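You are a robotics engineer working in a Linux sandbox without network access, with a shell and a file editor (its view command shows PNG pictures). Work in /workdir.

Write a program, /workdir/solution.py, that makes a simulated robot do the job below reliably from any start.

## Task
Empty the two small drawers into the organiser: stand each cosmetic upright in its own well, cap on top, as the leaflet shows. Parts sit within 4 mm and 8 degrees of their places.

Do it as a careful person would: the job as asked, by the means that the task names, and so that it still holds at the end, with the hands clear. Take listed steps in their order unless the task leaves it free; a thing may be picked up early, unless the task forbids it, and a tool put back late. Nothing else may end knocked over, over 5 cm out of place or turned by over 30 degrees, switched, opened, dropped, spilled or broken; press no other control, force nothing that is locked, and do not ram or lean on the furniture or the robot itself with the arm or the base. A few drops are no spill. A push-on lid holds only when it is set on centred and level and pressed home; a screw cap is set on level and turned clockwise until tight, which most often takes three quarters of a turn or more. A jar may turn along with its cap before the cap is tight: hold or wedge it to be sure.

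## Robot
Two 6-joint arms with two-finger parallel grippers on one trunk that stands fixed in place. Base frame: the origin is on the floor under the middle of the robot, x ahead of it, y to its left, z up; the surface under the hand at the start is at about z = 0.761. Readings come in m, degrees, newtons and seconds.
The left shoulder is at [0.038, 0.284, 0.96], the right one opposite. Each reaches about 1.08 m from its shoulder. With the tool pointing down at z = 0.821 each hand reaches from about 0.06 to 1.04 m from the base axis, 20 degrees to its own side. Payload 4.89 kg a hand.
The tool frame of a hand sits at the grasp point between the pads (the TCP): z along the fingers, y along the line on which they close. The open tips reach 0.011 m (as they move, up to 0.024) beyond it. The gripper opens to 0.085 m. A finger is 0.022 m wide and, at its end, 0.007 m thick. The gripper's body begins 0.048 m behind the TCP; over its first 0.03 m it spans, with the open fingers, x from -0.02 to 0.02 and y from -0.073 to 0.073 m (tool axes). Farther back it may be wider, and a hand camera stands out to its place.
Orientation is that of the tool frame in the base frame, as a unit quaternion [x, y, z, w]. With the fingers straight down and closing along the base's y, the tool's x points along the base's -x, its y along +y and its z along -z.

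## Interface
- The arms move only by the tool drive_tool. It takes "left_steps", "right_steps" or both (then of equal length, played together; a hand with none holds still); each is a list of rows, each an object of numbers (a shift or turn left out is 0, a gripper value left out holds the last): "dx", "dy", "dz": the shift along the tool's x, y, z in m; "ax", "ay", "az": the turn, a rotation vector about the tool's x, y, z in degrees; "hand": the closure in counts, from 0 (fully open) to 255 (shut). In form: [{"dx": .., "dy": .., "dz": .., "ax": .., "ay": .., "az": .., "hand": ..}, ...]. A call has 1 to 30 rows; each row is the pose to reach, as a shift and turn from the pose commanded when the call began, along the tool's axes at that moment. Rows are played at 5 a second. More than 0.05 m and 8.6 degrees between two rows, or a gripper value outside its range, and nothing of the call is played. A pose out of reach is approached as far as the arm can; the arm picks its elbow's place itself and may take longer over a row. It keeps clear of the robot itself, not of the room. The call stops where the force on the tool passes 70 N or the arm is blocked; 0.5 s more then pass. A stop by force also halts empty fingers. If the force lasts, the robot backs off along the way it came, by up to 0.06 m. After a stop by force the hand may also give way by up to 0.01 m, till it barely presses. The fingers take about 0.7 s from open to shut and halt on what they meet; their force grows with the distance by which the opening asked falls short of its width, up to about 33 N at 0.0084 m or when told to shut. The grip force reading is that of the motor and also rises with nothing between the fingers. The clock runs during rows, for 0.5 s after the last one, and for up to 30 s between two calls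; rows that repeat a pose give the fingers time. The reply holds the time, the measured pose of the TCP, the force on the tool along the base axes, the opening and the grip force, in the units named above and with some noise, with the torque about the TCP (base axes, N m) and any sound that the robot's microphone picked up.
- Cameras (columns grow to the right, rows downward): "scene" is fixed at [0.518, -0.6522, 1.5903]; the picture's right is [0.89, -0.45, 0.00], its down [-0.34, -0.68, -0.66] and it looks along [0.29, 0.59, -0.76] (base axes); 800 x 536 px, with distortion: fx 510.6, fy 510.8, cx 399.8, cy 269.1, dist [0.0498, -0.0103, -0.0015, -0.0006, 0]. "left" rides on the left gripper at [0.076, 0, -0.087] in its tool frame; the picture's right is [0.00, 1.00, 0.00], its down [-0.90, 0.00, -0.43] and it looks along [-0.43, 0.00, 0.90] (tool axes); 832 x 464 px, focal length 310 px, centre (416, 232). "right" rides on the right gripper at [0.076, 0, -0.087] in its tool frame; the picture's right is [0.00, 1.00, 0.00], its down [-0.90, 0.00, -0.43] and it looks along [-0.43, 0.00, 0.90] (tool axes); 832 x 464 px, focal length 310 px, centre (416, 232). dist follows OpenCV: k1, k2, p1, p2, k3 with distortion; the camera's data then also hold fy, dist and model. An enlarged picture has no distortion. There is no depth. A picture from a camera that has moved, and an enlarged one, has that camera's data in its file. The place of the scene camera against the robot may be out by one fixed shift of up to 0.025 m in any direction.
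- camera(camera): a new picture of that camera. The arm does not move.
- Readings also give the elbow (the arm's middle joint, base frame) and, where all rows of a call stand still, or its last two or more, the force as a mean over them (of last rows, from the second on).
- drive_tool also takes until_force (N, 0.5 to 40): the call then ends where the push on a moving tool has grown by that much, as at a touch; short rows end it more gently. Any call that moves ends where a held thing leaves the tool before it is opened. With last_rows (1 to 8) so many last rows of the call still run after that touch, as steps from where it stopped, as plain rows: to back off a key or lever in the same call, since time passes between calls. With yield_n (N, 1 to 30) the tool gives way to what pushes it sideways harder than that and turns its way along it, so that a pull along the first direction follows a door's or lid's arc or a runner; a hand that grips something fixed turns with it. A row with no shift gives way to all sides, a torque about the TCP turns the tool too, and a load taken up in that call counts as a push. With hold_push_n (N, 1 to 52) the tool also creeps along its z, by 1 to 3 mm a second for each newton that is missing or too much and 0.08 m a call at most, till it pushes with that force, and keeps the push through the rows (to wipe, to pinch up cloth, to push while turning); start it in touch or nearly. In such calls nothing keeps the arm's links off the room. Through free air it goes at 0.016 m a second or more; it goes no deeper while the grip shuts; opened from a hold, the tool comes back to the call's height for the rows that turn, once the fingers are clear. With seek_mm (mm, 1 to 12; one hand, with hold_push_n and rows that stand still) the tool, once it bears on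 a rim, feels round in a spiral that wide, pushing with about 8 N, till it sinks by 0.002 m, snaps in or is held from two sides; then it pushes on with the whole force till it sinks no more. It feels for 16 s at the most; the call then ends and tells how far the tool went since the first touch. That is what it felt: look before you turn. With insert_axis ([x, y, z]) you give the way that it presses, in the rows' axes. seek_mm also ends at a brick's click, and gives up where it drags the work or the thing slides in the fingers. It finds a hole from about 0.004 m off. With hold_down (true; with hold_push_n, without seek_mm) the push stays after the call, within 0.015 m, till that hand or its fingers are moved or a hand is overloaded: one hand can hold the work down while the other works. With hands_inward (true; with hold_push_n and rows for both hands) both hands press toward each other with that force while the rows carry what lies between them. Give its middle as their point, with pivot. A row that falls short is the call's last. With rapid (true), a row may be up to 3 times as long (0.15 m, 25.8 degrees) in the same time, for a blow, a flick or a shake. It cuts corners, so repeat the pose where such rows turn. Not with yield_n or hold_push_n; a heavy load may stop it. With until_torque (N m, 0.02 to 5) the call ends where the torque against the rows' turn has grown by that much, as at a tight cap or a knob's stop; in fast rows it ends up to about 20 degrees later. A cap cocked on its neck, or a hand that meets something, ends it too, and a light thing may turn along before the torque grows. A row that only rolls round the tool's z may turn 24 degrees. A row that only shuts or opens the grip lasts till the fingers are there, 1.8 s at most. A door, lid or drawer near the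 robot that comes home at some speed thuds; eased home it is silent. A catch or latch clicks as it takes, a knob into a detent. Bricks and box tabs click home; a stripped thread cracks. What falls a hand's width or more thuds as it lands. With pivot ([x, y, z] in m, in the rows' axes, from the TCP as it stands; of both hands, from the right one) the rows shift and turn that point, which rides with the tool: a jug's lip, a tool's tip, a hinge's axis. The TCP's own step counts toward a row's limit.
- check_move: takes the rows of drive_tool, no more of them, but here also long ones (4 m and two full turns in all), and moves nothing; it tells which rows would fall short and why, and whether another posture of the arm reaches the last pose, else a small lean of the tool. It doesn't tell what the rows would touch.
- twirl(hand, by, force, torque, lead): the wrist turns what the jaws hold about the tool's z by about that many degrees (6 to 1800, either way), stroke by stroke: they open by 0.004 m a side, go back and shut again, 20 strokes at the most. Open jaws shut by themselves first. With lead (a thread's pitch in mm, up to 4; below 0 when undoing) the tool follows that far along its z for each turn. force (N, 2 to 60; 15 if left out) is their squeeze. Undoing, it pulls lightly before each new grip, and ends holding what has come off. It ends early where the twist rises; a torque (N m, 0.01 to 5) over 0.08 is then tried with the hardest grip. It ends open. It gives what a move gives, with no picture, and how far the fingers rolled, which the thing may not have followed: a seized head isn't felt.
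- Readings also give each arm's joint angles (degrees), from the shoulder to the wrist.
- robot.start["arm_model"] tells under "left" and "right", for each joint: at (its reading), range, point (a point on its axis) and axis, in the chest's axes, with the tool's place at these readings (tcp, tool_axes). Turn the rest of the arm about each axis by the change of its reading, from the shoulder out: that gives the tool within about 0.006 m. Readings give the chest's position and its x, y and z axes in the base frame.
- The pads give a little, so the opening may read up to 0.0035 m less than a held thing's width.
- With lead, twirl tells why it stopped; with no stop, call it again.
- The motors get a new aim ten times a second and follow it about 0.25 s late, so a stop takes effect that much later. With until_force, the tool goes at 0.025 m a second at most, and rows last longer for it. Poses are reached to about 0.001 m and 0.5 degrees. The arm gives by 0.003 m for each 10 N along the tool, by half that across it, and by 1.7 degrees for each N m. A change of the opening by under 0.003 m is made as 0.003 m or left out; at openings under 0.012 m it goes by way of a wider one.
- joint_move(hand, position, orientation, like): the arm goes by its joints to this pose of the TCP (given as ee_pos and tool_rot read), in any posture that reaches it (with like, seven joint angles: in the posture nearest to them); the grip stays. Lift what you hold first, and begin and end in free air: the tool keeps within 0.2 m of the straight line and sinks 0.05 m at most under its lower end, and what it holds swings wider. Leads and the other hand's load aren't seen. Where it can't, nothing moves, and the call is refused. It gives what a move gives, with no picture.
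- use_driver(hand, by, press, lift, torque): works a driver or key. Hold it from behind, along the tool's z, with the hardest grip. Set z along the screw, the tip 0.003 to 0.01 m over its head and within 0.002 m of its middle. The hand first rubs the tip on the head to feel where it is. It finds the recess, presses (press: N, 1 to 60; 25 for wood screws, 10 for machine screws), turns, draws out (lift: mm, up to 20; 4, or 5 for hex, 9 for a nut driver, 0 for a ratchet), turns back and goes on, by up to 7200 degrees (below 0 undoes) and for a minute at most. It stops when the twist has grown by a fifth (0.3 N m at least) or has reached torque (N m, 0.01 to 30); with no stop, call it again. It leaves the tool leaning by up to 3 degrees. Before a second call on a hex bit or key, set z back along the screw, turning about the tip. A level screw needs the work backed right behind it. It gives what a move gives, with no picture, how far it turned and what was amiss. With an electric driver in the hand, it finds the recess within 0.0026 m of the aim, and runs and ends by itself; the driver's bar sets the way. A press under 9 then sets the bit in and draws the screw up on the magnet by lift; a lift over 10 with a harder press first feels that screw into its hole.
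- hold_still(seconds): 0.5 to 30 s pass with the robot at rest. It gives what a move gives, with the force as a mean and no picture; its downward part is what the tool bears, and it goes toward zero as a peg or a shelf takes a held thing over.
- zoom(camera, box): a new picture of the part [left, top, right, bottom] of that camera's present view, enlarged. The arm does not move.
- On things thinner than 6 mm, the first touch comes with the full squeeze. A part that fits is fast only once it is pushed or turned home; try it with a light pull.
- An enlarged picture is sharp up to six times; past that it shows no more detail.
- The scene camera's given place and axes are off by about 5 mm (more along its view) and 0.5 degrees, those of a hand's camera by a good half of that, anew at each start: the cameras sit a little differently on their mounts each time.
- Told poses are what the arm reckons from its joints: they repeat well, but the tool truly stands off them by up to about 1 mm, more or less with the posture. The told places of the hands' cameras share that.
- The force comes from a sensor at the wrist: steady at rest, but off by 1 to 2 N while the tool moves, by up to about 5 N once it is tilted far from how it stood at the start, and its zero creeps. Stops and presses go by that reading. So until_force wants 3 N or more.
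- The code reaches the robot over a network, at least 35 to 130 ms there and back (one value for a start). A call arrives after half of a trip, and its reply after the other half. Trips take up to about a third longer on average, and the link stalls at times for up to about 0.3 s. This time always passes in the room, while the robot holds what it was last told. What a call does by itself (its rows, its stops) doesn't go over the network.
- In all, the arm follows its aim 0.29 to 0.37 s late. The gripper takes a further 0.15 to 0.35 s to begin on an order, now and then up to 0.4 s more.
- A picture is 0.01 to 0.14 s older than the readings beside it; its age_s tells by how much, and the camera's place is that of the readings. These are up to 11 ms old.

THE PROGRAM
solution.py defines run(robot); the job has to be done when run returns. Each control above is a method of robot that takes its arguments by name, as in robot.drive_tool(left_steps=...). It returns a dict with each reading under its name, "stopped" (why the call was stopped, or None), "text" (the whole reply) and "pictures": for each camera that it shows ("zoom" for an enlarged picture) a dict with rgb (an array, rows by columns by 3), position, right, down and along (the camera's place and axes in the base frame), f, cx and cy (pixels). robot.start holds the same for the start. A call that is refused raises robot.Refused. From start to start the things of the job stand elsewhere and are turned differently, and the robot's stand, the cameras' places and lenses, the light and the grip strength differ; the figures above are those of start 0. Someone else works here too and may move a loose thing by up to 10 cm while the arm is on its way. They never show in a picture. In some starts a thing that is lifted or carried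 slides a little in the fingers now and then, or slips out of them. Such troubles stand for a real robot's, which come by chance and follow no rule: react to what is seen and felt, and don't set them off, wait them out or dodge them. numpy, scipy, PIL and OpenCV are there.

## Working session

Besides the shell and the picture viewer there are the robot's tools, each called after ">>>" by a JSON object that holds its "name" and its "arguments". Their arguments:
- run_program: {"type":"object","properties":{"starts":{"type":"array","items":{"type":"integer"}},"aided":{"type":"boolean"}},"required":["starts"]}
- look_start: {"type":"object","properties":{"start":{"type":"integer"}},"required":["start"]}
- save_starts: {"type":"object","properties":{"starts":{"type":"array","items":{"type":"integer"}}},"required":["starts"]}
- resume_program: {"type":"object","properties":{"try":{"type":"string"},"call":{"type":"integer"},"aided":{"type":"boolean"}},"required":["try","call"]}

Start 0 reads:
time_s: 0.0
left_ee_pos: [0.6258, 0.1927, 1.0468]
left_tool_rot: [0.0, 1.0, 0.0, 0.0]
left_ft_force: [0.0, 0.0, 0.0]
left_moment: [0.0, 0.0, 0.0]
left_width: 0.0853
left_finger_force: 0.0
left_joint angles: [9.2, 15.1, 0.0, 86.9, 102.0, 90.0, 9.2]
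left_elbow: [0.1691, 0.395, 1.3699]
right_ee_pos: [0.5884, -0.2849, 1.0398]
right_tool_rot: [0.001, 1.0, 0.0, 0.001]
right_ft_force: [0.0, 0.0, 0.0]
right_moment: [0.0, 0.0, 0.0]
right_width: 0.0853
right_finger_force: 0.0
right_joint angles: [0.2, 6.7, 0.0, 98.1, 104.9, 90.0, 0.2]
right_elbow: [0.109, -0.4129, 1.3819]
chest position: [0.0, 0.0002, 0.96]
chest axes: [[1.0, -0.0004, 0.0], [0.0004, 1.0, 0.0], [0.0, 0.0, 1.0]]
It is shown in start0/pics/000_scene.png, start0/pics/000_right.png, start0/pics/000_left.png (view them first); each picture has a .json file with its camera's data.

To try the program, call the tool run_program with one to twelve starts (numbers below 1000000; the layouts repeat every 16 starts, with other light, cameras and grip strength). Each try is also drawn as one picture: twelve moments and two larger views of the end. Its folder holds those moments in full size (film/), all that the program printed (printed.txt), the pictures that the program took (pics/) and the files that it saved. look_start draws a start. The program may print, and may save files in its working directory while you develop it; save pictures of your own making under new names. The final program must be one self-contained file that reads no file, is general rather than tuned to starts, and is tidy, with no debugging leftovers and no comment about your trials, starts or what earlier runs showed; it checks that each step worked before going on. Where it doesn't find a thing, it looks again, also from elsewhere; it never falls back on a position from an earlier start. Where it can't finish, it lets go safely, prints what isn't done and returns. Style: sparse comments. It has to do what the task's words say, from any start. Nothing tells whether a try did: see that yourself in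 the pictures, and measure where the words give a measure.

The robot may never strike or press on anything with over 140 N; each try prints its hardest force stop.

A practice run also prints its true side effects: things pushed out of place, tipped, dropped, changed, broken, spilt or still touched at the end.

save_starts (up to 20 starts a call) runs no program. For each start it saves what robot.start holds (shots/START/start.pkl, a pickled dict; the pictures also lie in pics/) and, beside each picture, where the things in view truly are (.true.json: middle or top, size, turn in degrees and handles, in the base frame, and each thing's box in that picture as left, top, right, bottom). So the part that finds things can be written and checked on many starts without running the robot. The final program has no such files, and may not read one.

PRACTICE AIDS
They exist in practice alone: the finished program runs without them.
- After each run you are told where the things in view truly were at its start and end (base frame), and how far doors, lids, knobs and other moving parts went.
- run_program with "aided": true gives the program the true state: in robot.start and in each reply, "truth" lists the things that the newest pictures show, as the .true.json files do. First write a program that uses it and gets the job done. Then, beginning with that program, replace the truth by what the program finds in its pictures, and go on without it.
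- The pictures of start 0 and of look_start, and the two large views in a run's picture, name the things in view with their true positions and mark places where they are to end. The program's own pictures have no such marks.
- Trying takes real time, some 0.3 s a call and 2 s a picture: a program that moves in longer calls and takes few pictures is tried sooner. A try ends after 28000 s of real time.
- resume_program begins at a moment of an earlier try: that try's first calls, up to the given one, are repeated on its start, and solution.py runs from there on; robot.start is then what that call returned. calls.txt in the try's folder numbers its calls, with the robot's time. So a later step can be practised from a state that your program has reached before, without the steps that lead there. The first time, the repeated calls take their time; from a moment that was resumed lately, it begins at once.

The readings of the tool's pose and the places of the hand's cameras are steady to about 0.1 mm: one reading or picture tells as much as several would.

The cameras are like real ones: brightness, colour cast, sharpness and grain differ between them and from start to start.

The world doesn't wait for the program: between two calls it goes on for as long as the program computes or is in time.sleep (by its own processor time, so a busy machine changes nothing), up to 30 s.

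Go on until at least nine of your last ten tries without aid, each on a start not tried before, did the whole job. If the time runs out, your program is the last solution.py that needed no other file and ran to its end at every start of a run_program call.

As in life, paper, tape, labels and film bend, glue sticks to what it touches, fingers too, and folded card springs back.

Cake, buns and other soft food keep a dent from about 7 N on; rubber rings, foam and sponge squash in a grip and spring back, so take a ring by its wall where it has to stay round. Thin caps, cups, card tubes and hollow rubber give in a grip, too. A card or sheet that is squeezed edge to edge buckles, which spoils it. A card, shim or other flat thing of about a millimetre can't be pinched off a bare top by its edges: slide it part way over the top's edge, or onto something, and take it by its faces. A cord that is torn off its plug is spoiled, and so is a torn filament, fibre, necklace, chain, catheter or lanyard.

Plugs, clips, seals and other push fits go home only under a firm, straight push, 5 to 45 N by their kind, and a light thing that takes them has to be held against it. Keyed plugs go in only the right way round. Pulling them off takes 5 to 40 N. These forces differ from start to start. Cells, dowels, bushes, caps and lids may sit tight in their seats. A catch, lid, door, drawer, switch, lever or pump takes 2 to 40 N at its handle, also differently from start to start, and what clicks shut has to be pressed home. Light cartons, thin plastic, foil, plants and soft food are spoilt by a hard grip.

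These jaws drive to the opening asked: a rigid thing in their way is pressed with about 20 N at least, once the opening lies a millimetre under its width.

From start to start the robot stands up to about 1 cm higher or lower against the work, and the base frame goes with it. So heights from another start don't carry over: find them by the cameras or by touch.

```bash
cd /workdir; ls -laR . | head -50; cat start0/pics/*.json; nproc; free -g; python3 -V; pip list 2>/dev/null
```

```text
.:
total 16
drwxr-xr-x  4 agent agent 4096 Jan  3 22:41 .
drwxr-xr-x 22 root  root  4096 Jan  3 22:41 ..
drwxr-xr-x  2 agent agent 4096 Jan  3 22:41 pics
drwxr-xr-x  3 agent agent 4096 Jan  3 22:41 start0

./pics:
total 8
drwxr-xr-x 2 agent agent 4096 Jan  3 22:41 .
drwxr-xr-x 4 agent agent 4096 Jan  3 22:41 ..

./start0:
total 12
drwxr-xr-x 3 agent agent 4096 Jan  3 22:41 .
drwxr-xr-x 4 agent agent 4096 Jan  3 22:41 ..
drwxr-xr-x 2 agent agent 4096 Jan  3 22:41 pics

./start0/pics:
total 1532
drwxr-xr-x 2 agent agent   4096 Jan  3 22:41 .
drwxr-xr-x 3 agent agent   4096 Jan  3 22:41 ..
-rw-r--r-- 1 agent agent    192 Jan  1  1970 000_left.json
-rw-r--r-- 1 agent agent 411592 Jan  1  1970 000_left.png
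-rw-r--r-- 1 agent agent    196 Jan  1  1970 000_right.json
-rw-r--r-- 1 agent agent 570459 Jan  1  1970 000_right.png
-rw-r--r-- 1 agent agent    278 Jan  1  1970 000_scene.json
-rw-r--r-- 1 agent agent 559655 Jan  1  1970 000_scene.png
{"position": [0.5494, 0.1924, 1.1335], "right": [0.0008, 1.0, -0.0], "down": [0.9026, -0.0007, 0.4306], "along": [0.4306, -0.0003, -0.9026], "f": 309.7, "cx": 416.0, "cy": 232.0, "age_s": 0.1}{"position": [0.5133, -0.2845, 1.126], "right": [0.0018, 1.0, 0.0003], "down": [0.9023, -0.0018, 0.4311], "along": [0.4311, -0.0006, -0.9023], "f": 309.7, "cx": 416.0, "cy": 232.0, "age_s": 0.092}{"position": [0.518, -0.6522, 1.5903], "right": [0.8939, -0.4482, 0.0], "down": [-0.3386, -0.6754, -0.6551], "along": [0.2936, 0.5856, -0.7556], "f": 510.6, "cx": 399.8, "cy": 269.1, "fy": 510.8, "dist": [0.0498, -0.0103, -0.0015, -0.0006, 0], "model": "radial", "age_s": 0.109}2
               total        used        free      shared  buff/cache   available
Mem:               3           0           3           0           0           3
Swap:              0           0           0
Python 3.13.15
```

View /workdir/start0/pics/000_scene.png

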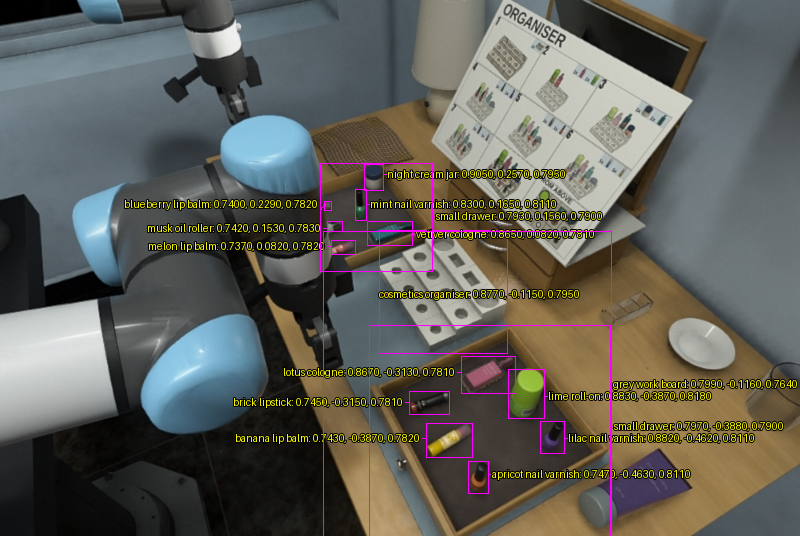

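View /workdir/start0/pics/000_right.png

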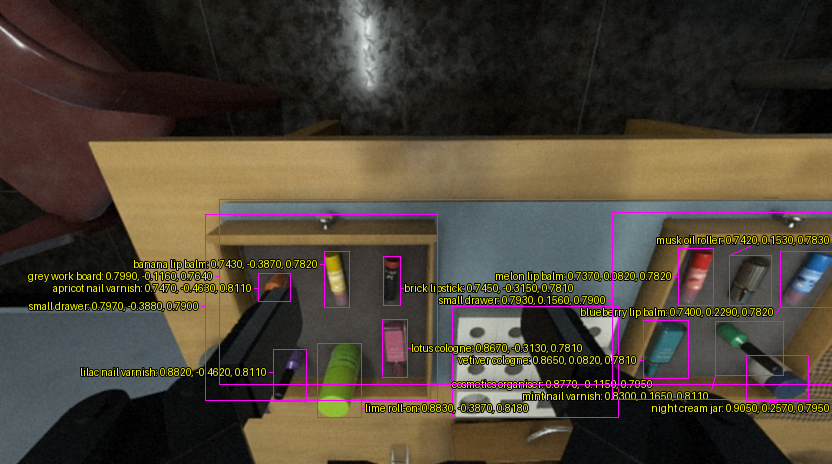

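View /workdir/start0/pics/000_left.png

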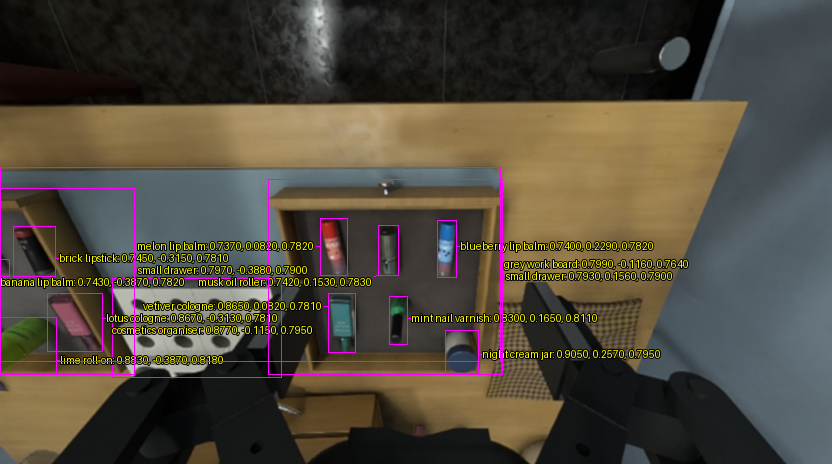

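>>> {"name": "save_starts", "arguments": {"starts": [0,1,2,3,4,5,6,7,8,9,10,11,12,13,14,15]}}

```text
shots/0: start.pkl, pics/000_scene.true.json, pics/000_right.true.json, pics/000_left.true.json
shots/1: start.pkl, pics/000_scene.true.json, pics/000_right.true.json, pics/000_left.true.json
shots/2: start.pkl, pics/000_scene.true.json, pics/000_right.true.json, pics/000_left.true.json
shots/3: start.pkl, pics/000_scene.true.json, pics/000_right.true.json, pics/000_left.true.json
shots/4: start.pkl, pics/000_scene.true.json, pics/000_right.true.json, pics/000_left.true.json
shots/5: start.pkl, pics/000_scene.true.json, pics/000_right.true.json, pics/000_left.true.json
shots/6: start.pkl, pics/000_scene.true.json, pics/000_right.true.json, pics/000_left.true.json
shots/7: start.pkl, pics/000_scene.true.json, pics/000_right.true.json, pics/000_left.true.json
shots/8: start.pkl, pics/000_scene.true.json, pics/000_right.true.json, pics/000_left.true.json
shots/9: start.pkl, pics/000_scene.true.json, pics/000_right.true.json, pics/000_left.true.json
shots/10: start.pkl, pics/000_scene.true.json, pics/000_right.true.json, pics/000_left.true.json
shots/11: start.pkl, pics/000_scene.true.json, pics/000_right.true.json, pics/000_left.true.json
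shots/12: start.pkl, pics/000_scene.true.json, pics/000_right.true.json, pics/000_left.true.json
shots/13: start.pkl, pics/000_scene.true.json, pics/000_right.true.json, pics/000_left.true.json
shots/14: start.pkl, pics/000_scene.true.json, pics/000_right.true.json, pics/000_left.true.json
shots/15: start.pkl, pics/000_scene.true.json, pics/000_right.true.json, pics/000_left.true.json
```

```bash
cd /workdir; python3 -c "
import numpy, scipy, cv2, PIL; print(numpy.__version__, scipy.__version__, cv2.__version__, PIL.__version__)"; python3 -c "import matplotlib" ; python3 -c "import torch"; python3 -c "import sklearn"; python3 -c "import numba"; which gcc g++ cc; ls shots/0 shots/0/pics; cat shots/0/pics/*scene*.true.json
```

```text
2.3.5 1.16.1 4.12.0 12.3.0
shots/0:
pics
start.pkl

shots/0/pics:
000_left.json
000_left.png
000_left.true.json
000_right.json
000_right.png
000_right.true.json
000_scene.json
000_scene.png
000_scene.true.json
{"time_s": 0.0, "things": [{"name": "cosmetics organiser", "centre": [0.877, -0.115, 0.795], "size": [0.216, 0.162, 0.056], "yaw": -90.0, "tilt": 0, "foot_top_z": [0.767, 0.823], "box": [379, 230, 507, 353]}, {"name": "banana lip balm", "centre": [0.743, -0.387, 0.782], "size": [0.019, 0.019, 0.076], "yaw": -86.0, "tilt": 90, "foot_top_z": [0.771, 0.792], "box": [426, 423, 472, 457]}, {"name": "blueberry lip balm", "centre": [0.74, 0.229, 0.782], "size": [0.019, 0.019, 0.076], "yaw": -92.0, "tilt": 90, "foot_top_z": [0.771, 0.792], "box": [324, 201, 331, 210]}, {"name": "melon lip balm", "centre": [0.737, 0.082, 0.782], "size": [0.019, 0.019, 0.076], "yaw": -84.0, "tilt": 90, "foot_top_z": [0.771, 0.792], "box": [331, 240, 355, 254]}, {"name": "brick lipstick", "centre": [0.745, -0.315, 0.781], "size": [0.018, 0.018, 0.066], "yaw": -96.0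, "tilt": 90, "foot_top_z": [0.771, 0.792], "box": [409, 391, 449, 414]}, {"name": "lilac nail varnish", "centre": [0.882, -0.462, 0.811], "size": [0.024, 0.024, 0.078], "yaw": -120.0, "tilt": 0, "foot_top_z": [0.772, 0.85], "box": [540, 421, 564, 453]}, {"name": "mint nail varnish", "centre": [0.83, 0.165, 0.811], "size": [0.024, 0.024, 0.078], "yaw": 99.0, "tilt": 0, "foot_top_z": [0.772, 0.85], "box": [355, 189, 366, 220]}, {"name": "apricot nail varnish", "centre": [0.747, -0.463, 0.811], "size": [0.024, 0.024, 0.078], "yaw": -70.0, "tilt": 0, "foot_top_z": [0.772, 0.85], "box": [468, 461, 488, 493]}, {"name": "musk oil roller", "centre": [0.742, 0.153, 0.783], "size": [0.022, 0.022, 0.066], "yaw": -88.0, "tilt": 90, "foot_top_z": [0.77, 0.796], "box": [327, 221, 342, 231]}, {"name": "lime roll-on", "centre": [0.883, -0.387, 0.818], "size": [0.044, 0.044, 0.091], "yaw": -120.0, "tilt": 0, "foot_top_z": [0.772, 0.863], "box": [508, 369, 544, 418]}, {"name": "lotus cologne", "centre": [0.867, -0.313, 0.781], "size": [0.032, 0.018, 0.099], "yaw": -88.0, "tilt": 90, "foot_top_z": [0.772, 0.79], "box": [461, 356, 515, 393]}, {"name": "vetiver cologne", "centre": [0.865, 0.082, 0.781], "size": [0.032, 0.018, 0.099], "yaw": -92.0, "tilt": 90, "foot_top_z": [0.772, 0.79], "box": [367, 221, 412, 245]}, {"name": "night cream jar", "centre": [0.905, 0.257, 0.795], "size": [0.044, 0.044, 0.045], "yaw": 57.0, "tilt": 0, "foot_top_z": [0.772, 0.818], "box": [364, 164, 383, 190]}, {"name": "small drawer", "centre": [0.793, 0.156, 0.79], "size": [0.26, 0.296, 0.046], "yaw": -89.0, "tilt": 0, "foot_top_z": [0.767, 0.813], "handles": [[0.648, 0.155, 0.791]], "box": [320, 163, 432, 271]}, {"name": "small drawer", "centre": [0.797, -0.388, 0.79], "size": [0.26, 0.296, 0.046], "yaw": -90.0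, "tilt": 0, "foot_top_z": [0.767, 0.813], "handles": [[0.652, -0.389, 0.791]], "box": [369, 325, 610, 540]}, {"name": "grey work board", "centre": [0.799, -0.116, 0.764], "size": [0.82, 0.32, 0.006], "yaw": -90.0, "tilt": 0, "foot_top_z": [0.761, 0.767], "box": [323, 231, 611, 540]}]}Traceback (most recent call last):
  File "<string>", line 1, in <module>
    import matplotlib
ModuleNotFoundError: No module named 'matplotlib'
Traceback (most recent call last):
  File "<string>", line 1, in <module>
    import torch
ModuleNotFoundError: No module named 'torch'
Traceback (most recent call last):
  File "<string>", line 1, in <module>
    import sklearn
ModuleNotFoundError: No module named 'sklearn'
Traceback (most recent call last):
  File "<string>", line 1, in <module>
    import numba
ModuleNotFoundError: No module named 'numba'
which: no gcc in (/usr/local/sbin:/usr/local/bin:/usr/sbin:/usr/bin:/sbin:/bin)
which: no g++ in (/usr/local/sbin:/usr/local/bin:/usr/sbin:/usr/bin:/sbin:/bin)
which: no cc in (/usr/local/sbin:/usr/local/bin:/usr/sbin:/usr/bin:/sbin:/bin)
```

```bash
cd /workdir; cat > lst.py <<'E'
import json,glob,sys
for s in map(int,sys.argv[1:]):
    d={}
    for f in glob.glob(f'shots/{s}/pics/*.true.json'):
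        for t in json.load(open(f))['things']:
            d[(t['name'],tuple(t['centre']))]=t
    print('---',s)
    for k,t in sorted(d.items(),key=lambda kv:kv[1]['centre'][1]):
        print(f"{t['name']:26s}",t['centre'],t['size'],t['yaw'],t['tilt'],t['foot_top_z'])
E
python3 lst.py 0 1 2 3 4 5 6 7
python3 -c "
import pickle
d=pickle.load(open('shots/0/start.pkl','rb'))
for k,v in d.items():
    if k!='pictures': print(k,v)
print({k:{a:(b if a!='rgb' else b.shape) for a,b in v.items()} for k,v in d['pictures'].items()})
"
```

```text
--- 0
apricot nail varnish       [0.747, -0.463, 0.811] [0.024, 0.024, 0.078] -70.0 0 [0.772, 0.85]
lilac nail varnish         [0.882, -0.462, 0.811] [0.024, 0.024, 0.078] -120.0 0 [0.772, 0.85]
small drawer               [0.797, -0.388, 0.79] [0.26, 0.296, 0.046] -90.0 0 [0.767, 0.813]
banana lip balm            [0.743, -0.387, 0.782] [0.019, 0.019, 0.076] -86.0 90 [0.771, 0.792]
lime roll-on               [0.883, -0.387, 0.818] [0.044, 0.044, 0.091] -120.0 0 [0.772, 0.863]
brick lipstick             [0.745, -0.315, 0.781] [0.018, 0.018, 0.066] -96.0 90 [0.771, 0.792]
lotus cologne              [0.867, -0.313, 0.781] [0.032, 0.018, 0.099] -88.0 90 [0.772, 0.79]
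grey work board            [0.799, -0.116, 0.764] [0.82, 0.32, 0.006] -90.0 0 [0.761, 0.767]
cosmetics organiser        [0.877, -0.115, 0.795] [0.216, 0.162, 0.056] -90.0 0 [0.767, 0.823]
melon lip balm             [0.737, 0.082, 0.782] [0.019, 0.019, 0.076] -84.0 90 [0.771, 0.792]
vetiver cologne            [0.865, 0.082, 0.781] [0.032, 0.018, 0.099] -92.0 90 [0.772, 0.79]
musk oil roller            [0.742, 0.153, 0.783] [0.022, 0.022, 0.066] -88.0 90 [0.77, 0.796]
small drawer               [0.793, 0.156, 0.79] [0.26, 0.296, 0.046] -89.0 0 [0.767, 0.813]
mint nail varnish          [0.83, 0.165, 0.811] [0.024, 0.024, 0.078] 99.0 0 [0.772, 0.85]
blueberry lip balm         [0.74, 0.229, 0.782] [0.019, 0.019, 0.076] -92.0 90 [0.771, 0.792]
night cream jar            [0.905, 0.257, 0.795] [0.044, 0.044, 0.045] 57.0 0 [0.772, 0.818]
--- 1
apricot nail varnish       [0.816, -0.432, 0.805] [0.024, 0.024, 0.078] -65.0 0 [0.766, 0.844]
lilac nail varnish         [0.95, -0.42, 0.805] [0.024, 0.024, 0.078] -115.0 0 [0.766, 0.844]
banana lip balm            [0.806, -0.356, 0.775] [0.019, 0.019, 0.076] -81.0 90 [0.764, 0.786]
lime roll-on               [0.945, -0.345, 0.811] [0.044, 0.044, 0.091] -115.0 0 [0.766, 0.856]
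brick lipstick             [0.802, -0.285, 0.775] [0.018, 0.018, 0.066] -91.0 90 [0.764, 0.786]
lotus cologne              [0.923, -0.272, 0.775] [0.032, 0.018, 0.099] -83.0 90 [0.766, 0.784]
cosmetics organiser        [0.916, -0.074, 0.789] [0.216, 0.162, 0.056] -85.0 0 [0.761, 0.817]
melon lip balm             [0.761, 0.111, 0.775] [0.019, 0.019, 0.076] -80.0 90 [0.764, 0.786]
vetiver cologne            [0.888, 0.121, 0.775] [0.032, 0.018, 0.099] -87.0 90 [0.766, 0.784]
musk oil roller            [0.759, 0.182, 0.776] [0.022, 0.022, 0.066] -84.0 90 [0.764, 0.789]
small drawer               [0.81, 0.189, 0.784] [0.26, 0.296, 0.046] -85.0 0 [0.761, 0.807]
mint nail varnish          [0.848, 0.206, 0.805] [0.024, 0.024, 0.078] -69.0 0 [0.766, 0.844]
blueberry lip balm         [0.751, 0.257, 0.775] [0.019, 0.019, 0.076] -88.0 90 [0.764, 0.786]
night cream jar            [0.885, 0.271, 0.788] [0.044, 0.044, 0.045] -40.0 0 [0.766, 0.811]
stopped None
text time_s: 0.0
left_ee_pos: [0.6258, 0.1927, 1.0468]
left_tool_rot: [0.0, 1.0, 0.0, 0.0]
left_ft_force: [0.0, 0.0, 0.0]
left_moment: [0.0, 0.0, 0.0]
left_width: 0.0853
left_finger_force: 0.0
left_joint angles: [9.2, 15.1, 0.0, 86.9, 102.0, 90.0, 9.2]
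left_elbow: [0.1691, 0.395, 1.3699]
right_ee_pos: [0.5884, -0.2849, 1.0398]
right_tool_rot: [0.001, 1.0, 0.0, 0.001]
right_ft_force: [0.0, 0.0, 0.0]
right_moment: [0.0, 0.0, 0.0]
right_width: 0.0853
right_finger_force: 0.0
right_joint angles: [0.2, 6.7, 0.0, 98.1, 104.9, 90.0, 0.2]
right_elbow: [0.109, -0.4129, 1.3819]
chest position: [0.0, 0.0002, 0.96]
chest axes: [[1.0, -0.0004, 0.0], [0.0004, 1.0, 0.0], [0.0, 0.0, 1.0]]
time_s 0.0
left_ee_pos [0.6258, 0.1927, 1.0468]
left_tool_rot [0.0, 1.0, 0.0, 0.0]
left_ft_force [0.0, 0.0, 0.0]
left_moment [0.0, 0.0, 0.0]
left_width 0.0853
left_finger_force 0.0
left_joint angles [9.2, 15.1, 0.0, 86.9, 102.0, 90.0, 9.2]
left_elbow [0.1691, 0.395, 1.3699]
right_ee_pos [0.5884, -0.2849, 1.0398]
right_tool_rot [0.001, 1.0, 0.0, 0.001]
right_ft_force [0.0, 0.0, 0.0]
right_moment [0.0, 0.0, 0.0]
right_width 0.0853
right_finger_force 0.0
right_joint angles [0.2, 6.7, 0.0, 98.1, 104.9, 90.0, 0.2]
right_elbow [0.109, -0.4129, 1.3819]
chest position [0.0, 0.0002, 0.96]
chest axes [[1.0, -0.0004, 0.0], [0.0004, 1.0, 0.0], [0.0, 0.0, 1.0]]
arm_model {'left': {'at': [9.17, 15.14, 0.0, 86.85, 102.01, 90.03, 9.17], 'range': [[-170.0, 170.0], [-95.0, 112.0], [0.0, 0.0], [2.0, 164.0], [-66.0, 273.0], [-170.0, 170.0], [-175.0, 175.0]], 'point': [[0.06, 0.42, 0.0], [0.038, 0.2838, 0.0], [0.038, 0.2838, 0.0], [0.1685, 0.3954, 0.4103], [0.547, 0.3343, 0.3288], [0.5267, 0.2089, 0.3288], [0.6255, 0.193, 0.2289]], 'axis': [[0.0, 0.0, -1.0], [0.1594, 0.9872, 0.0], [0.0, 0.0, 0.0], [0.1594, 0.9872, 0.0], [-0.1594, -0.9872, 0.0], [0.9872, -0.1594, 0.0004], [-0.0004, -0.0004, 1.0]], 'slides': [False, False, False, False, False, False, False], 'tcp': [0.6256, 0.193, 0.0868], 'tool_axes': [[-1.0, 0.0001, -0.0004], [0.0001, 1.0, 0.0004], [0.0004, 0.0004, -1.0]]},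 'right': {'at': [0.15, 6.71, 0.0, 98.12, 104.9, 89.98, 0.22], 'range': [[-170.0, 170.0], [-95.0, 112.0], [0.0, 0.0], [2.0, 164.0], [-66.0, 273.0], [-170.0, 170.0], [-175.0, 175.0]], 'point': [[0.06, -0.42, 0.0], [0.0596, -0.282, 0.0], [0.0596, -0.282, 0.0], [0.1097, -0.4129, 0.4221], [0.4886, -0.4119, 0.3218], [0.4883, -0.2849, 0.3218], [0.5884, -0.2846, 0.2219]], 'axis': [[0.0, 0.0, 1.0], [-0.0027, 1.0, 0.0], [0.0, 0.0, 0.0], [-0.0027, 1.0, 0.0], [0.0027, -1.0, 0.0], [-1.0, -0.0027, -0.0012], [0.0012, 0.0004, -1.0]], 'slides': [False, False, False, False, False, False, False], 'tcp': [0.5886, -0.2845, 0.0798], 'tool_axes': [[-1.0, 0.0012, -0.0012], [0.0012, 1.0, 0.0004], [0.0012, 0.0004, -1.0]]}}
{'scene': {'position': array([ 0.518 , -0.6522,  1.5903]), 'right': array([ 0.8939, -0.4482,  0.    ]), 'down': array([-0.3386, -0.6754, -0.6551]), 'along': array([ 0.2936,  0.5856, -0.7556]), 'f': 510.6, 'cx': 399.8, 'cy': 269.1, 'fy': 510.8, 'dist': array([ 0.0498, -0.0103, -0.0015, -0.0006,  0.    ]), 'model': 'radial', 'age_s': 0.109, 'rgb': (536, 800, 3)}, 'right': {'position': array([ 0.5133, -0.2845,  1.126 ]), 'right': array([1.8e-03, 1.0e+00, 3.0e-04]), 'down': array([ 0.9023, -0.0018,  0.4311]), 'along': array([ 4.311e-01, -6.000e-04, -9.023e-01]), 'f': 309.7, 'cx': 416.0, 'cy': 232.0, 'age_s': 0.092, 'rgb': (464, 832, 3)}, 'left': {'position': array([0.5494, 0.1924, 1.1335]), 'right': array([ 8.e-04,  1.e+00, -0.e+00]), 'down': array([ 9.026e-01, -7.000e-04,  4.306e-01]), 'along': array([ 4.306e-01, -3.000e-04, -9.026e-01]), 'f': 309.7, 'cx': 416.0, 'cy': 232.0, 'age_s': 0.1, 'rgb': (464, 832, 3)}}Traceback (most recent call last):
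  File "/workdir/lst.py", line 9, in <module>
    print(f"{t['name']:26s}",t['centre'],t['size'],t['yaw'],t['tilt'],t['foot_top_z'])
                                         ~^^^^^^^^
KeyError: 'size'
```

```bash
cd /workdir; python3 -c "
import cv2,numpy as np
for j in range(4):
    im=[cv2.imread(f'shots/{s}/pics/000_scene.png') for s in range(4*j,4*j+4)]
    cv2.imwrite(f'm{j}.png',np.vstack([np.hstack(im[:2]),np.hstack(im[2:])]))
"
```

```text
(no output)
```

View /workdir/m0.png

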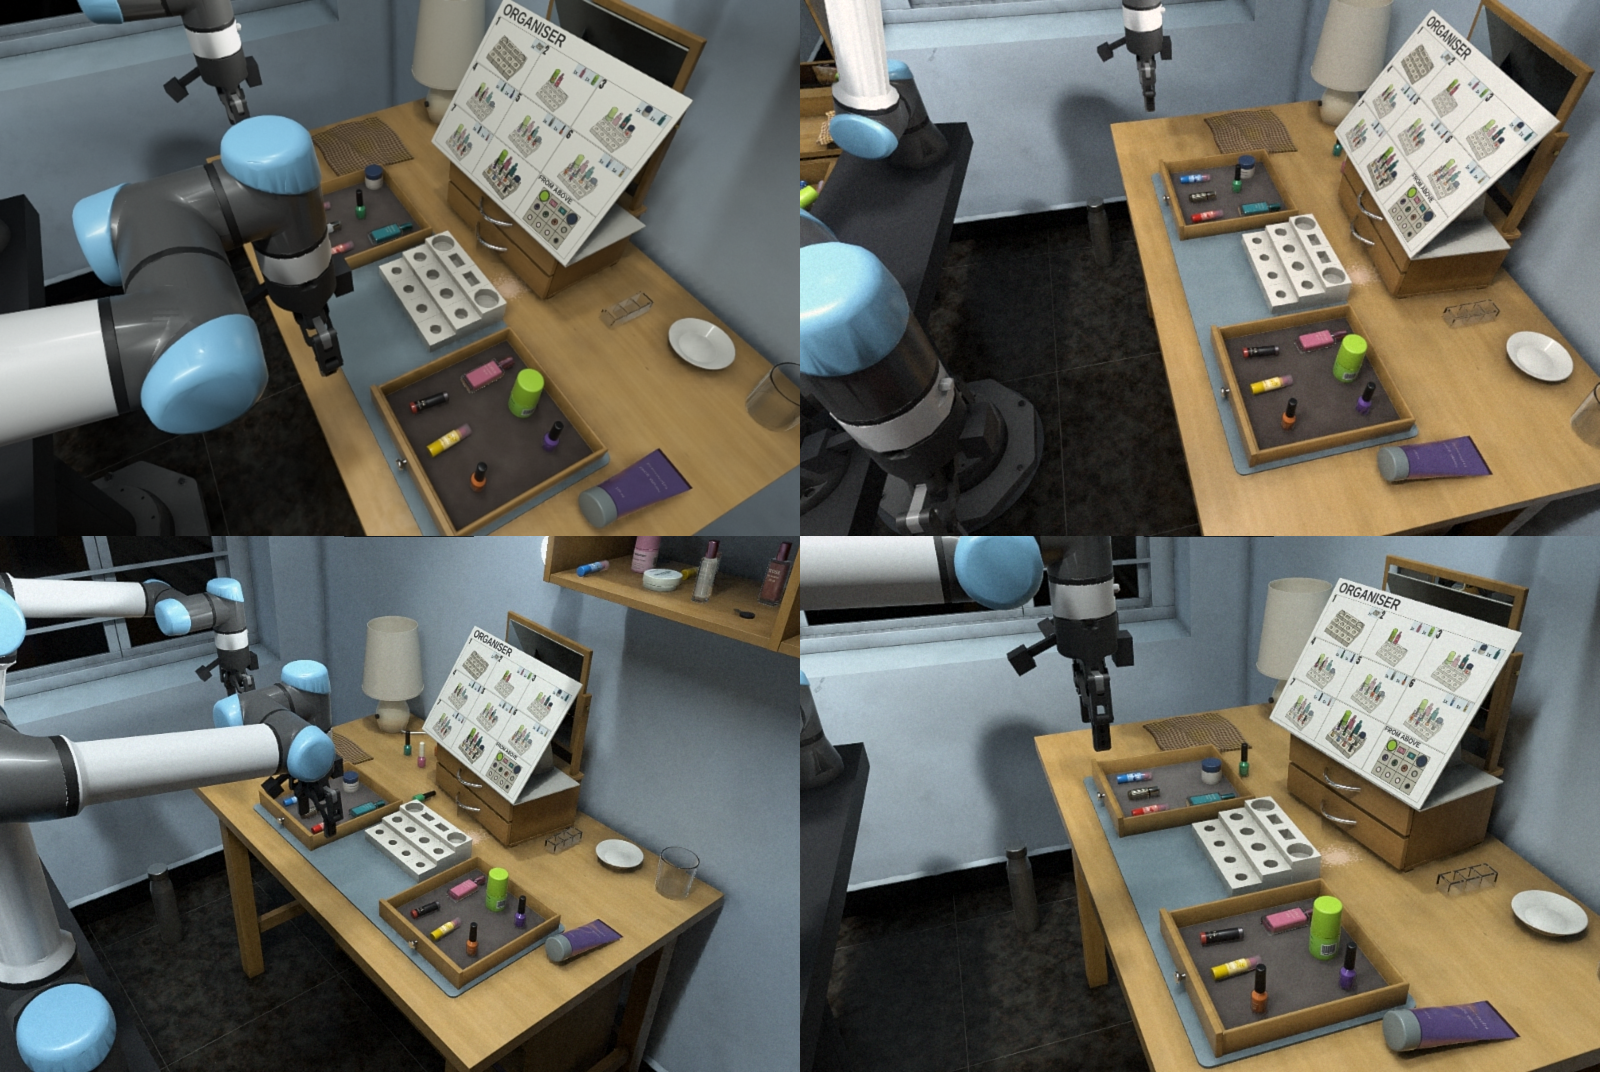

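```bash
cd /workdir; cat > lst.py <<'E'
import json,glob,sys,numpy as np
for s in map(int,sys.argv[1:]):
    d={}
    for f in glob.glob(f'shots/{s}/pics/*.true.json'):
        for t in json.load(open(f))['things']:
            k=(t['name'],tuple(t.get('centre',t.get('top',[0,0,0]))))
            if k not in d or len(t)>len(d[k]): d[k]=t
    o=[t for t in d.values() if t['name']=='cosmetics organiser'][0]
    a=np.radians(o['yaw']+90); R=np.array([[np.cos(a),np.sin(a),0],[-np.sin(a),np.cos(a),0],[0,0,1]])
    print('---',s,o['centre'],o['yaw'],o['size'])
    for k,t in sorted(d.items(),key=lambda kv:kv[0][0]):
        if 'size' not in t: print(t); continue
        if t is o: continue
        print(f"{t['name']:22s}",np.round(R@(np.array(t['centre'])-o['centre']),3),t['size'] if s==0 else '',t['yaw']-o['yaw'],t['tilt'])
E
python3 lst.py 0 1 2 3 4 5 6 7 8 9 10 11 12 13 14 15
```

```text
--- 0 [0.877, -0.115, 0.795] -90.0 [0.216, 0.162, 0.056]
apricot nail varnish   [-0.13  -0.348  0.016] [0.024, 0.024, 0.078] 20.0 0
banana lip balm        [-0.134 -0.272 -0.013] [0.019, 0.019, 0.076] 4.0 90
blueberry lip balm     [-0.137  0.344 -0.013] [0.019, 0.019, 0.076] -2.0 90
brick lipstick         [-0.132 -0.2   -0.014] [0.018, 0.018, 0.066] -6.0 90
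grey work board        [-0.078 -0.001 -0.031] [0.82, 0.32, 0.006] 0.0 0
lilac nail varnish     [ 0.005 -0.347  0.016] [0.024, 0.024, 0.078] -30.0 0
lime roll-on           [ 0.006 -0.272  0.023] [0.044, 0.044, 0.091] -30.0 0
lotus cologne          [-0.01  -0.198 -0.014] [0.032, 0.018, 0.099] 2.0 90
melon lip balm         [-0.14   0.197 -0.013] [0.019, 0.019, 0.076] 6.0 90
mint nail varnish      [-0.047  0.28   0.016] [0.024, 0.024, 0.078] 189.0 0
musk oil roller        [-0.135  0.268 -0.012] [0.022, 0.022, 0.066] 2.0 90
night cream jar        [0.028 0.372 0.   ] [0.044, 0.044, 0.045] 147.0 0
small drawer           [-0.084  0.271 -0.005] [0.26, 0.296, 0.046] 1.0 0
small drawer           [-0.08  -0.273 -0.005] [0.26, 0.296, 0.046] 0.0 0
vetiver cologne        [-0.012  0.197 -0.014] [0.032, 0.018, 0.099] -2.0 90
--- 1 [0.916, -0.074, 0.789] -85.0 [0.216, 0.162, 0.056]
apricot nail varnish   [-0.131 -0.348  0.016]  20.0 0
banana lip balm        [-0.134 -0.271 -0.014]  4.0 90
blueberry lip balm     [-0.136  0.344 -0.014]  -3.0 90
brick lipstick         [-0.132 -0.2   -0.014]  -6.0 90
{'name': 'checked cloth', 'centre': [0.936, 0.469, 0.758], 'corners': [[1.024, 0.581, 0.76], [0.817, 0.557, 0.757], [0.844, 0.348, 0.758], [1.049, 0.369, 0.758]], 'top_z': 0.765, 'own_corners': [[0.844, 0.348, 0.758], [1.049, 0.369, 0.758], [1.024, 0.581, 0.76], [0.817, 0.557, 0.757]], 'lies_open': 0.98, 'box': [404, 109, 498, 154]}
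lilac nail varnish     [ 0.004 -0.348  0.016]  -30.0 0
lime roll-on           [ 0.005 -0.272  0.022]  -30.0 0
lotus cologne          [-0.01  -0.198 -0.014]  2.0 90
melon lip balm         [-0.138  0.198 -0.014]  5.0 90
mint nail varnish      [-0.043  0.285  0.016]  16.0 0
musk oil roller        [-0.134  0.269 -0.013]  1.0 90
night cream jar        [-0.001  0.346 -0.001]  45.0 0
small drawer           [-0.083  0.271 -0.005]  0.0 0
vetiver cologne        [-0.011  0.197 -0.014]  -2.0 90
--- 2 [0.901, -0.146, 0.795] -90.0 [0.216, 0.162, 0.056]
apricot nail varnish   [-0.136 -0.346  0.016]  20.0 0
banana lip balm        [-0.138 -0.269 -0.014]  4.0 90
blueberry lip balm     [-0.131  0.347 -0.014]  -3.0 90
brick lipstick         [-0.135 -0.197 -0.014]  -6.0 90
{'name': 'checked cloth', 'centre': [0.975, 0.393, 0.765], 'corners': [[1.073, 0.496, 0.767], [0.865, 0.492, 0.764], [0.871, 0.281, 0.765], [1.077, 0.282, 0.765]], 'top_z': 0.772, 'own_corners': [[0.871, 0.281, 0.765], [1.077, 0.282, 0.765], [1.073, 0.496, 0.767], [0.865, 0.492, 0.764]], 'lies_open': 0.98, 'box': [331, 195, 374, 229]}
lilac nail varnish     [-0.001 -0.347  0.016]  -30.0 0
lime roll-on           [ 0.002 -0.272  0.023]  -30.0 0
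lotus cologne          [-0.014 -0.197 -0.014]  2.0 90
melon lip balm         [-0.137  0.2   -0.014]  5.0 90
mint nail varnish      [ 0.157  0.165 -0.023]  31.0 96
musk oil roller        [-0.131  0.271 -0.012]  1.0 90
night cream jar        [0.02  0.316 0.   ]  83.0 0
small drawer           [-0.08   0.273 -0.005]  0.0 0
small drawer           [-0.084 -0.271 -0.005]  0.0 0
vetiver cologne        [-0.008  0.197 -0.014]  -2.0 90
--- 3 [0.87, -0.127, 0.799] -89.0 [0.216, 0.162, 0.056]
apricot nail varnish   [-0.131 -0.348  0.016]  20.0 0
banana lip balm        [-0.135 -0.271 -0.014]  4.0 90
blueberry lip balm     [-0.136  0.344 -0.014]  -3.0 90
brick lipstick         [-0.133 -0.2   -0.014]  -6.0 90
{'name': 'checked cloth', 'centre': [0.93, 0.412, 0.768], 'corners': [[1.024, 0.52, 0.77], [0.816, 0.507, 0.768], [0.832, 0.296, 0.769], [1.038, 0.306, 0.769]], 'top_z': 0.775, 'own_corners': [[0.832, 0.296, 0.769], [1.038, 0.306, 0.769], [1.024, 0.52, 0.77], [0.816, 0.507, 0.768]], 'lies_open': 0.98, 'box': [343, 177, 452, 216]}
lilac nail varnish     [ 0.004 -0.347  0.016]  -30.0 0
lime roll-on           [ 0.005 -0.272  0.022]  -30.0 0
lotus cologne          [-0.011 -0.198 -0.014]  2.0 90
melon lip balm         [-0.139  0.197 -0.014]  5.0 90
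mint nail varnish      [0.106 0.312 0.005]  72.0 0
musk oil roller        [-0.134  0.269 -0.012]  1.0 90
night cream jar        [0.024 0.293 0.   ]  205.0 0
small drawer           [-0.083  0.271 -0.005]  0.0 0
small drawer           [-0.081 -0.273 -0.005]  0.0 0
vetiver cologne        [-0.011  0.196 -0.014]  -2.0 90
--- 4 [0.88, -0.067, 0.788] -89.0 [0.216, 0.162, 0.056]
apricot nail varnish   [-0.131 -0.348  0.016]  20.0 0
banana lip balm        [-0.135 -0.271 -0.014]  4.0 90
blueberry lip balm     [-0.136  0.344 -0.014]  -3.0 90
brick lipstick         [-0.132 -0.2   -0.014]  -6.0 90
{'name': 'checked cloth', 'centre': [0.953, 0.462, 0.757], 'corners': [[1.05, 0.567, 0.759], [0.841, 0.559, 0.756], [0.852, 0.348, 0.757], [1.058, 0.353, 0.757]], 'top_z': 0.764, 'own_corners': [[0.852, 0.348, 0.757], [1.058, 0.353, 0.757], [1.05, 0.567, 0.759], [0.841, 0.559, 0.756]], 'lies_open': 0.98, 'box': [352, 89, 460, 158]}
lilac nail varnish     [ 0.004 -0.347  0.016]  -30.0 0
lime roll-on           [ 0.005 -0.272  0.022]  -30.0 0
lotus cologne          [-0.01  -0.197 -0.014]  2.0 90
melon lip balm         [-0.14   0.198 -0.014]  5.0 90
mint nail varnish      [0.016 0.31  0.016]  78.0 0
musk oil roller        [-0.135  0.269 -0.013]  1.0 90
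night cream jar        [ 0.092  0.343 -0.008]  115.0 12
small drawer           [-0.084  0.272 -0.005]  0.0 0
small drawer           [-0.081 -0.273 -0.005]  0.0 0
vetiver cologne        [-0.012  0.197 -0.014]  -2.0 90
--- 5 [0.856, -0.143, 0.796] -95.0 [0.216, 0.162, 0.056]
apricot nail varnish   [-0.134 -0.346  0.016]  20.0 0
banana lip balm        [-0.137 -0.27  -0.013]  4.0 90
blueberry lip balm     [-0.133  0.346 -0.013]  -3.0 90
brick lipstick         [-0.134 -0.198 -0.014]  -6.0 90
grey work board        [-0.078  0.    -0.031]  0.0 0
lilac nail varnish     [ 0.    -0.347  0.016]  -30.0 0
lime roll-on           [ 0.003 -0.272  0.023]  -30.0 0
lotus cologne          [-0.013 -0.197 -0.014]  2.0 90
melon lip balm         [-0.137  0.2   -0.013]  5.0 90
mint nail varnish      [-0.012  0.351  0.016]  244.0 0
musk oil roller        [-0.131  0.271 -0.012]  1.0 90
night cream jar        [ 0.116  0.224 -0.011]  218.0 0
small drawer           [-0.081  0.272 -0.005]  0.0 0
small drawer           [-0.084 -0.271 -0.005]  0.0 0
vetiver cologne        [-0.009  0.197 -0.014]  -2.0 90
--- 6 [0.887, 0.003, 0.796] -85.0 [0.216, 0.162, 0.056]
apricot nail varnish   [-0.132 -0.348  0.016]  20.0 0
banana lip balm        [-0.135 -0.271 -0.013]  4.0 90
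blueberry lip balm     [-0.136  0.344 -0.013]  -3.0 90
brick lipstick         [-0.132 -0.2   -0.014]  -6.0 90
{'name': 'checked cloth', 'centre': [0.907, 0.546, 0.766], 'corners': [[0.995, 0.658, 0.768], [0.788, 0.634, 0.765], [0.815, 0.425, 0.766], [1.02, 0.445, 0.766]], 'top_z': 0.773, 'own_corners': [[0.815, 0.425, 0.766], [1.02, 0.445, 0.766], [0.995, 0.658, 0.768], [0.788, 0.634, 0.765]], 'lies_open': 0.98, 'box': [123, 521, 261, 540]}
grey work board        [-0.077 -0.001 -0.031]  0.0 0
lilac nail varnish     [ 0.004 -0.348  0.016]  -30.0 0
lime roll-on           [ 0.005 -0.272  0.023]  -30.0 0
lotus cologne          [-0.011 -0.198 -0.014]  2.0 90
melon lip balm         [-0.138  0.198 -0.013]  5.0 90
mint nail varnish      [-0.047  0.373  0.016]  99.0 0
musk oil roller        [-0.134  0.269 -0.012]  1.0 90
night cream jar        [0.024 0.352 0.   ]  149.0 0
small drawer           [-0.083  0.271 -0.005]  0.0 0
vetiver cologne        [-0.011  0.197 -0.014]  -2.0 90
--- 7 [0.9, -0.078, 0.803] -94.0 [0.216, 0.162, 0.056]
apricot nail varnish   [-0.134 -0.346  0.016]  20.0 0
banana lip balm        [-0.138 -0.269 -0.014]  4.0 90
blueberry lip balm     [-0.132  0.346 -0.014]  -3.0 90
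brick lipstick         [-0.134 -0.198 -0.014]  -6.0 90
grey work board        [-0.077  0.001 -0.031]  0.0 0
lilac nail varnish     [ 0.    -0.347  0.016]  -30.0 0
lime roll-on           [ 0.003 -0.272  0.022]  -30.0 0
lotus cologne          [-0.012 -0.197 -0.014]  2.0 90
melon lip balm         [-0.137  0.199 -0.014]  5.0 90
mint nail varnish      [0.03  0.311 0.016]  25.0 0
musk oil roller        [-0.131  0.271 -0.013]  1.0 90
night cream jar        [-0.033  0.352 -0.001]  -31.0 0
small drawer           [-0.083 -0.271 -0.005]  0.0 0
small drawer           [-0.08   0.272 -0.005]  0.0 0
vetiver cologne        [-0.009  0.197 -0.014]  -2.0 90
--- 8 [0.891, -0.216, 0.802] -93.0 [0.216, 0.162, 0.056]
apricot nail varnish   [-0.131 -0.347  0.016]  20.0 0
banana lip balm        [-0.134 -0.27  -0.014]  4.0 90
blueberry lip balm     [-0.136  0.344 -0.014]  -3.0 90
brick lipstick         [-0.132 -0.199 -0.014]  -6.0 90
face wash tube cap     [ 0.002 -0.454 -0.002]  178.0 79
grey work board        [-0.078 -0.    -0.031]  0.0 0
lilac nail varnish     [ 0.004 -0.346  0.016]  -30.0 0
lime roll-on           [ 0.006 -0.272  0.022]  -30.0 0
lotus cologne          [-0.011 -0.197 -0.014]  2.0 90
melon lip balm         [-0.14   0.198 -0.014]  5.0 90
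mint nail varnish      [0.076 0.264 0.011]  -53.0 0
musk oil roller        [-0.134  0.269 -0.012]  1.0 90
night cream jar        [-0.026  0.302 -0.001]  -37.0 0
small drawer           [-0.08  -0.273 -0.005]  0.0 0
vetiver cologne        [-0.011  0.197 -0.014]  -2.0 90
--- 9 [0.888, -0.052, 0.793] -85.0 [0.216, 0.162, 0.056]
apricot nail varnish   [-0.131 -0.348  0.016]  20.0 0
banana lip balm        [-0.134 -0.271 -0.014]  4.0 90
blueberry lip balm     [-0.138  0.344 -0.014]  -3.0 90
brick lipstick         [-0.132 -0.2   -0.014]  -6.0 90
grey work board        [-0.078 -0.001 -0.031]  0.0 0
lilac nail varnish     [ 0.004 -0.348  0.016]  -30.0 0
lime roll-on           [ 0.005 -0.272  0.023]  -30.0 0
lotus cologne          [-0.011 -0.198 -0.014]  2.0 90
melon lip balm         [-0.14   0.197 -0.014]  5.0 90
mint nail varnish      [-0.     0.306  0.016]  143.0 0
musk oil roller        [-0.135  0.269 -0.012]  1.0 90
night cream jar        [ 0.093  0.267 -0.007]  3.0 12
small drawer           [-0.08  -0.273 -0.005]  0.0 0
small drawer           [-0.085  0.271 -0.005]  0.0 0
vetiver cologne        [-0.012  0.197 -0.014]  -2.0 90
--- 10 [0.892, -0.206, 0.802] -94.0 [0.216, 0.162, 0.056]
apricot nail varnish   [-0.132 -0.347  0.016]  20.0 0
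banana lip balm        [-0.135 -0.271 -0.014]  4.0 90
blueberry lip balm     [-0.135  0.344 -0.014]  -3.0 90
brick lipstick         [-0.132 -0.199 -0.014]  -6.0 90
grey work board        [-0.078 -0.    -0.031]  0.0 0
lilac nail varnish     [ 0.003 -0.347  0.016]  -30.0 0
lime roll-on           [ 0.005 -0.272  0.022]  -30.0 0
lotus cologne          [-0.011 -0.197 -0.014]  2.0 90
melon lip balm         [-0.139  0.199 -0.014]  5.0 90
mint nail varnish      [0.103 0.221 0.005]  179.0 0
musk oil roller        [-0.134  0.269 -0.013]  1.0 90
night cream jar        [-0.016  0.278 -0.001]  -71.0 0
small drawer           [-0.081 -0.272 -0.005]  0.0 0
small drawer           [-0.083  0.272 -0.005]  0.0 0
vetiver cologne        [-0.011  0.197 -0.014]  -2.0 90
--- 11 [0.892, -0.066, 0.794] -94.0 [0.216, 0.162, 0.056]
apricot nail varnish   [-0.133 -0.347  0.016]  20.0 0
banana lip balm        [-0.136 -0.271 -0.014]  4.0 90
blueberry lip balm     [-0.134  0.344 -0.014]  -3.0 90
brick lipstick         [-0.133 -0.2   -0.014]  -6.0 90
grey work board        [-0.078 -0.    -0.031]  0.0 0
lilac nail varnish     [ 0.002 -0.348  0.016]  -30.0 0
lime roll-on           [ 0.004 -0.272  0.022]  -30.0 0
lotus cologne          [-0.012 -0.197 -0.014]  2.0 90
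melon lip balm         [-0.138  0.198 -0.014]  5.0 90
mint nail varnish      [0.03  0.29  0.016]  -84.0 0
musk oil roller        [-0.133  0.269 -0.012]  1.0 90
night cream jar        [-0.038  0.314  0.   ]  183.0 0
small drawer           [-0.082  0.272 -0.005]  0.0 0
small drawer           [-0.082 -0.272 -0.005]  0.0 0
vetiver cologne        [-0.01   0.197 -0.014]  -2.0 90
--- 12 [0.905, -0.058, 0.787] -86.0 [0.216, 0.162, 0.056]
apricot nail varnish   [-0.133 -0.348  0.016]  20.0 0
banana lip balm        [-0.135 -0.27  -0.014]  4.0 90
blueberry lip balm     [-0.134  0.345 -0.014]  -3.0 90
brick lipstick         [-0.133 -0.199 -0.014]  -6.0 90
grey work board        [-0.078 -0.001 -0.031]  0.0 0
lilac nail varnish     [ 0.003 -0.347  0.016]  -30.0 0
lime roll-on           [ 0.004 -0.272  0.022]  -30.0 0
lotus cologne          [-0.012 -0.198 -0.014]  2.0 90
melon lip balm         [-0.139  0.198 -0.014]  5.0 90
mint nail varnish      [-0.014  0.251  0.016]  -70.0 0
musk oil roller        [-0.134  0.269 -0.013]  1.0 90
night cream jar        [ 0.032  0.353 -0.001]  22.0 0
small drawer           [-0.081 -0.272 -0.005]  0.0 0
small drawer           [-0.082  0.271 -0.005]  0.0 0
vetiver cologne        [-0.01   0.197 -0.014]  -2.0 90
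--- 13 [0.902, -0.081, 0.795] -92.0 [0.216, 0.162, 0.056]
apricot nail varnish   [-0.132 -0.348  0.016]  20.0 0
banana lip balm        [-0.135 -0.271 -0.013]  4.0 90
blueberry lip balm     [-0.135  0.344 -0.013]  -3.0 90
brick lipstick         [-0.132 -0.2   -0.014]  -6.0 90
grey work board        [-0.078 -0.001 -0.031]  0.0 0
lilac nail varnish     [ 0.003 -0.347  0.016]  -30.0 0
lime roll-on           [ 0.005 -0.272  0.023]  -30.0 0
lotus cologne          [-0.011 -0.198 -0.014]  2.0 90
melon lip balm         [-0.138  0.198 -0.013]  5.0 90
mint nail varnish      [0.006 0.241 0.016]  80.0 0
musk oil roller        [-0.133  0.27  -0.012]  1.0 90
night cream jar        [-0.035  0.339  0.   ]  146.0 0
small drawer           [-0.083  0.271 -0.005]  0.0 0
small drawer           [-0.081 -0.273 -0.005]  0.0 0
vetiver cologne        [-0.01   0.197 -0.014]  -2.0 90
--- 14 [0.895, -0.114, 0.798] -93.0 [0.216, 0.162, 0.056]
apricot nail varnish   [-0.132 -0.347  0.016]  20.0 0
banana lip balm        [-0.135 -0.27  -0.014]  4.0 90
blueberry lip balm     [-0.134  0.344 -0.014]  -3.0 90
brick lipstick         [-0.133 -0.199 -0.014]  -6.0 90
grey work board        [-0.077 -0.    -0.031]  0.0 0
lilac nail varnish     [ 0.003 -0.347  0.016]  -30.0 0
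lime roll-on           [ 0.004 -0.272  0.022]  -30.0 0
lotus cologne          [-0.012 -0.197 -0.014]  2.0 90
melon lip balm         [-0.138  0.198 -0.014]  5.0 90
mint nail varnish      [-0.028  0.257  0.016]  -61.0 0
musk oil roller        [-0.133  0.269 -0.012]  1.0 90
night cream jar        [ 0.103  0.309 -0.008]  93.0 9
small drawer           [-0.081 -0.273 -0.005]  0.0 0
small drawer           [-0.082  0.272 -0.005]  0.0 0
vetiver cologne        [-0.009  0.197 -0.014]  -2.0 90
--- 15 [0.866, -0.178, 0.791] -92.0 [0.216, 0.162, 0.056]
apricot nail varnish   [-0.134 -0.347  0.016]  20.0 0
banana lip balm        [-0.137 -0.27  -0.014]  4.0 90
blueberry lip balm     [-0.133  0.346 -0.014]  -3.0 90
brick lipstick         [-0.133 -0.199 -0.014]  -6.0 90
grey work board        [-0.078  0.    -0.031]  0.0 0
lilac nail varnish     [ 0.001 -0.347  0.016]  -30.0 0
lime roll-on           [ 0.003 -0.272  0.023]  -30.0 0
lotus cologne          [-0.012 -0.197 -0.014]  2.0 90
melon lip balm         [-0.138  0.199 -0.014]  5.0 90
mint nail varnish      [-0.009  0.341  0.016]  -37.0 0
musk oil roller        [-0.133  0.271 -0.012]  1.0 90
night cream jar        [ 0.108  0.209 -0.011]  -68.0 0
small drawer           [-0.083 -0.272 -0.005]  0.0 0
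small drawer           [-0.082  0.272 -0.005]  0.0 0
vetiver cologne        [-0.01   0.197 -0.014]  -2.0 90
```

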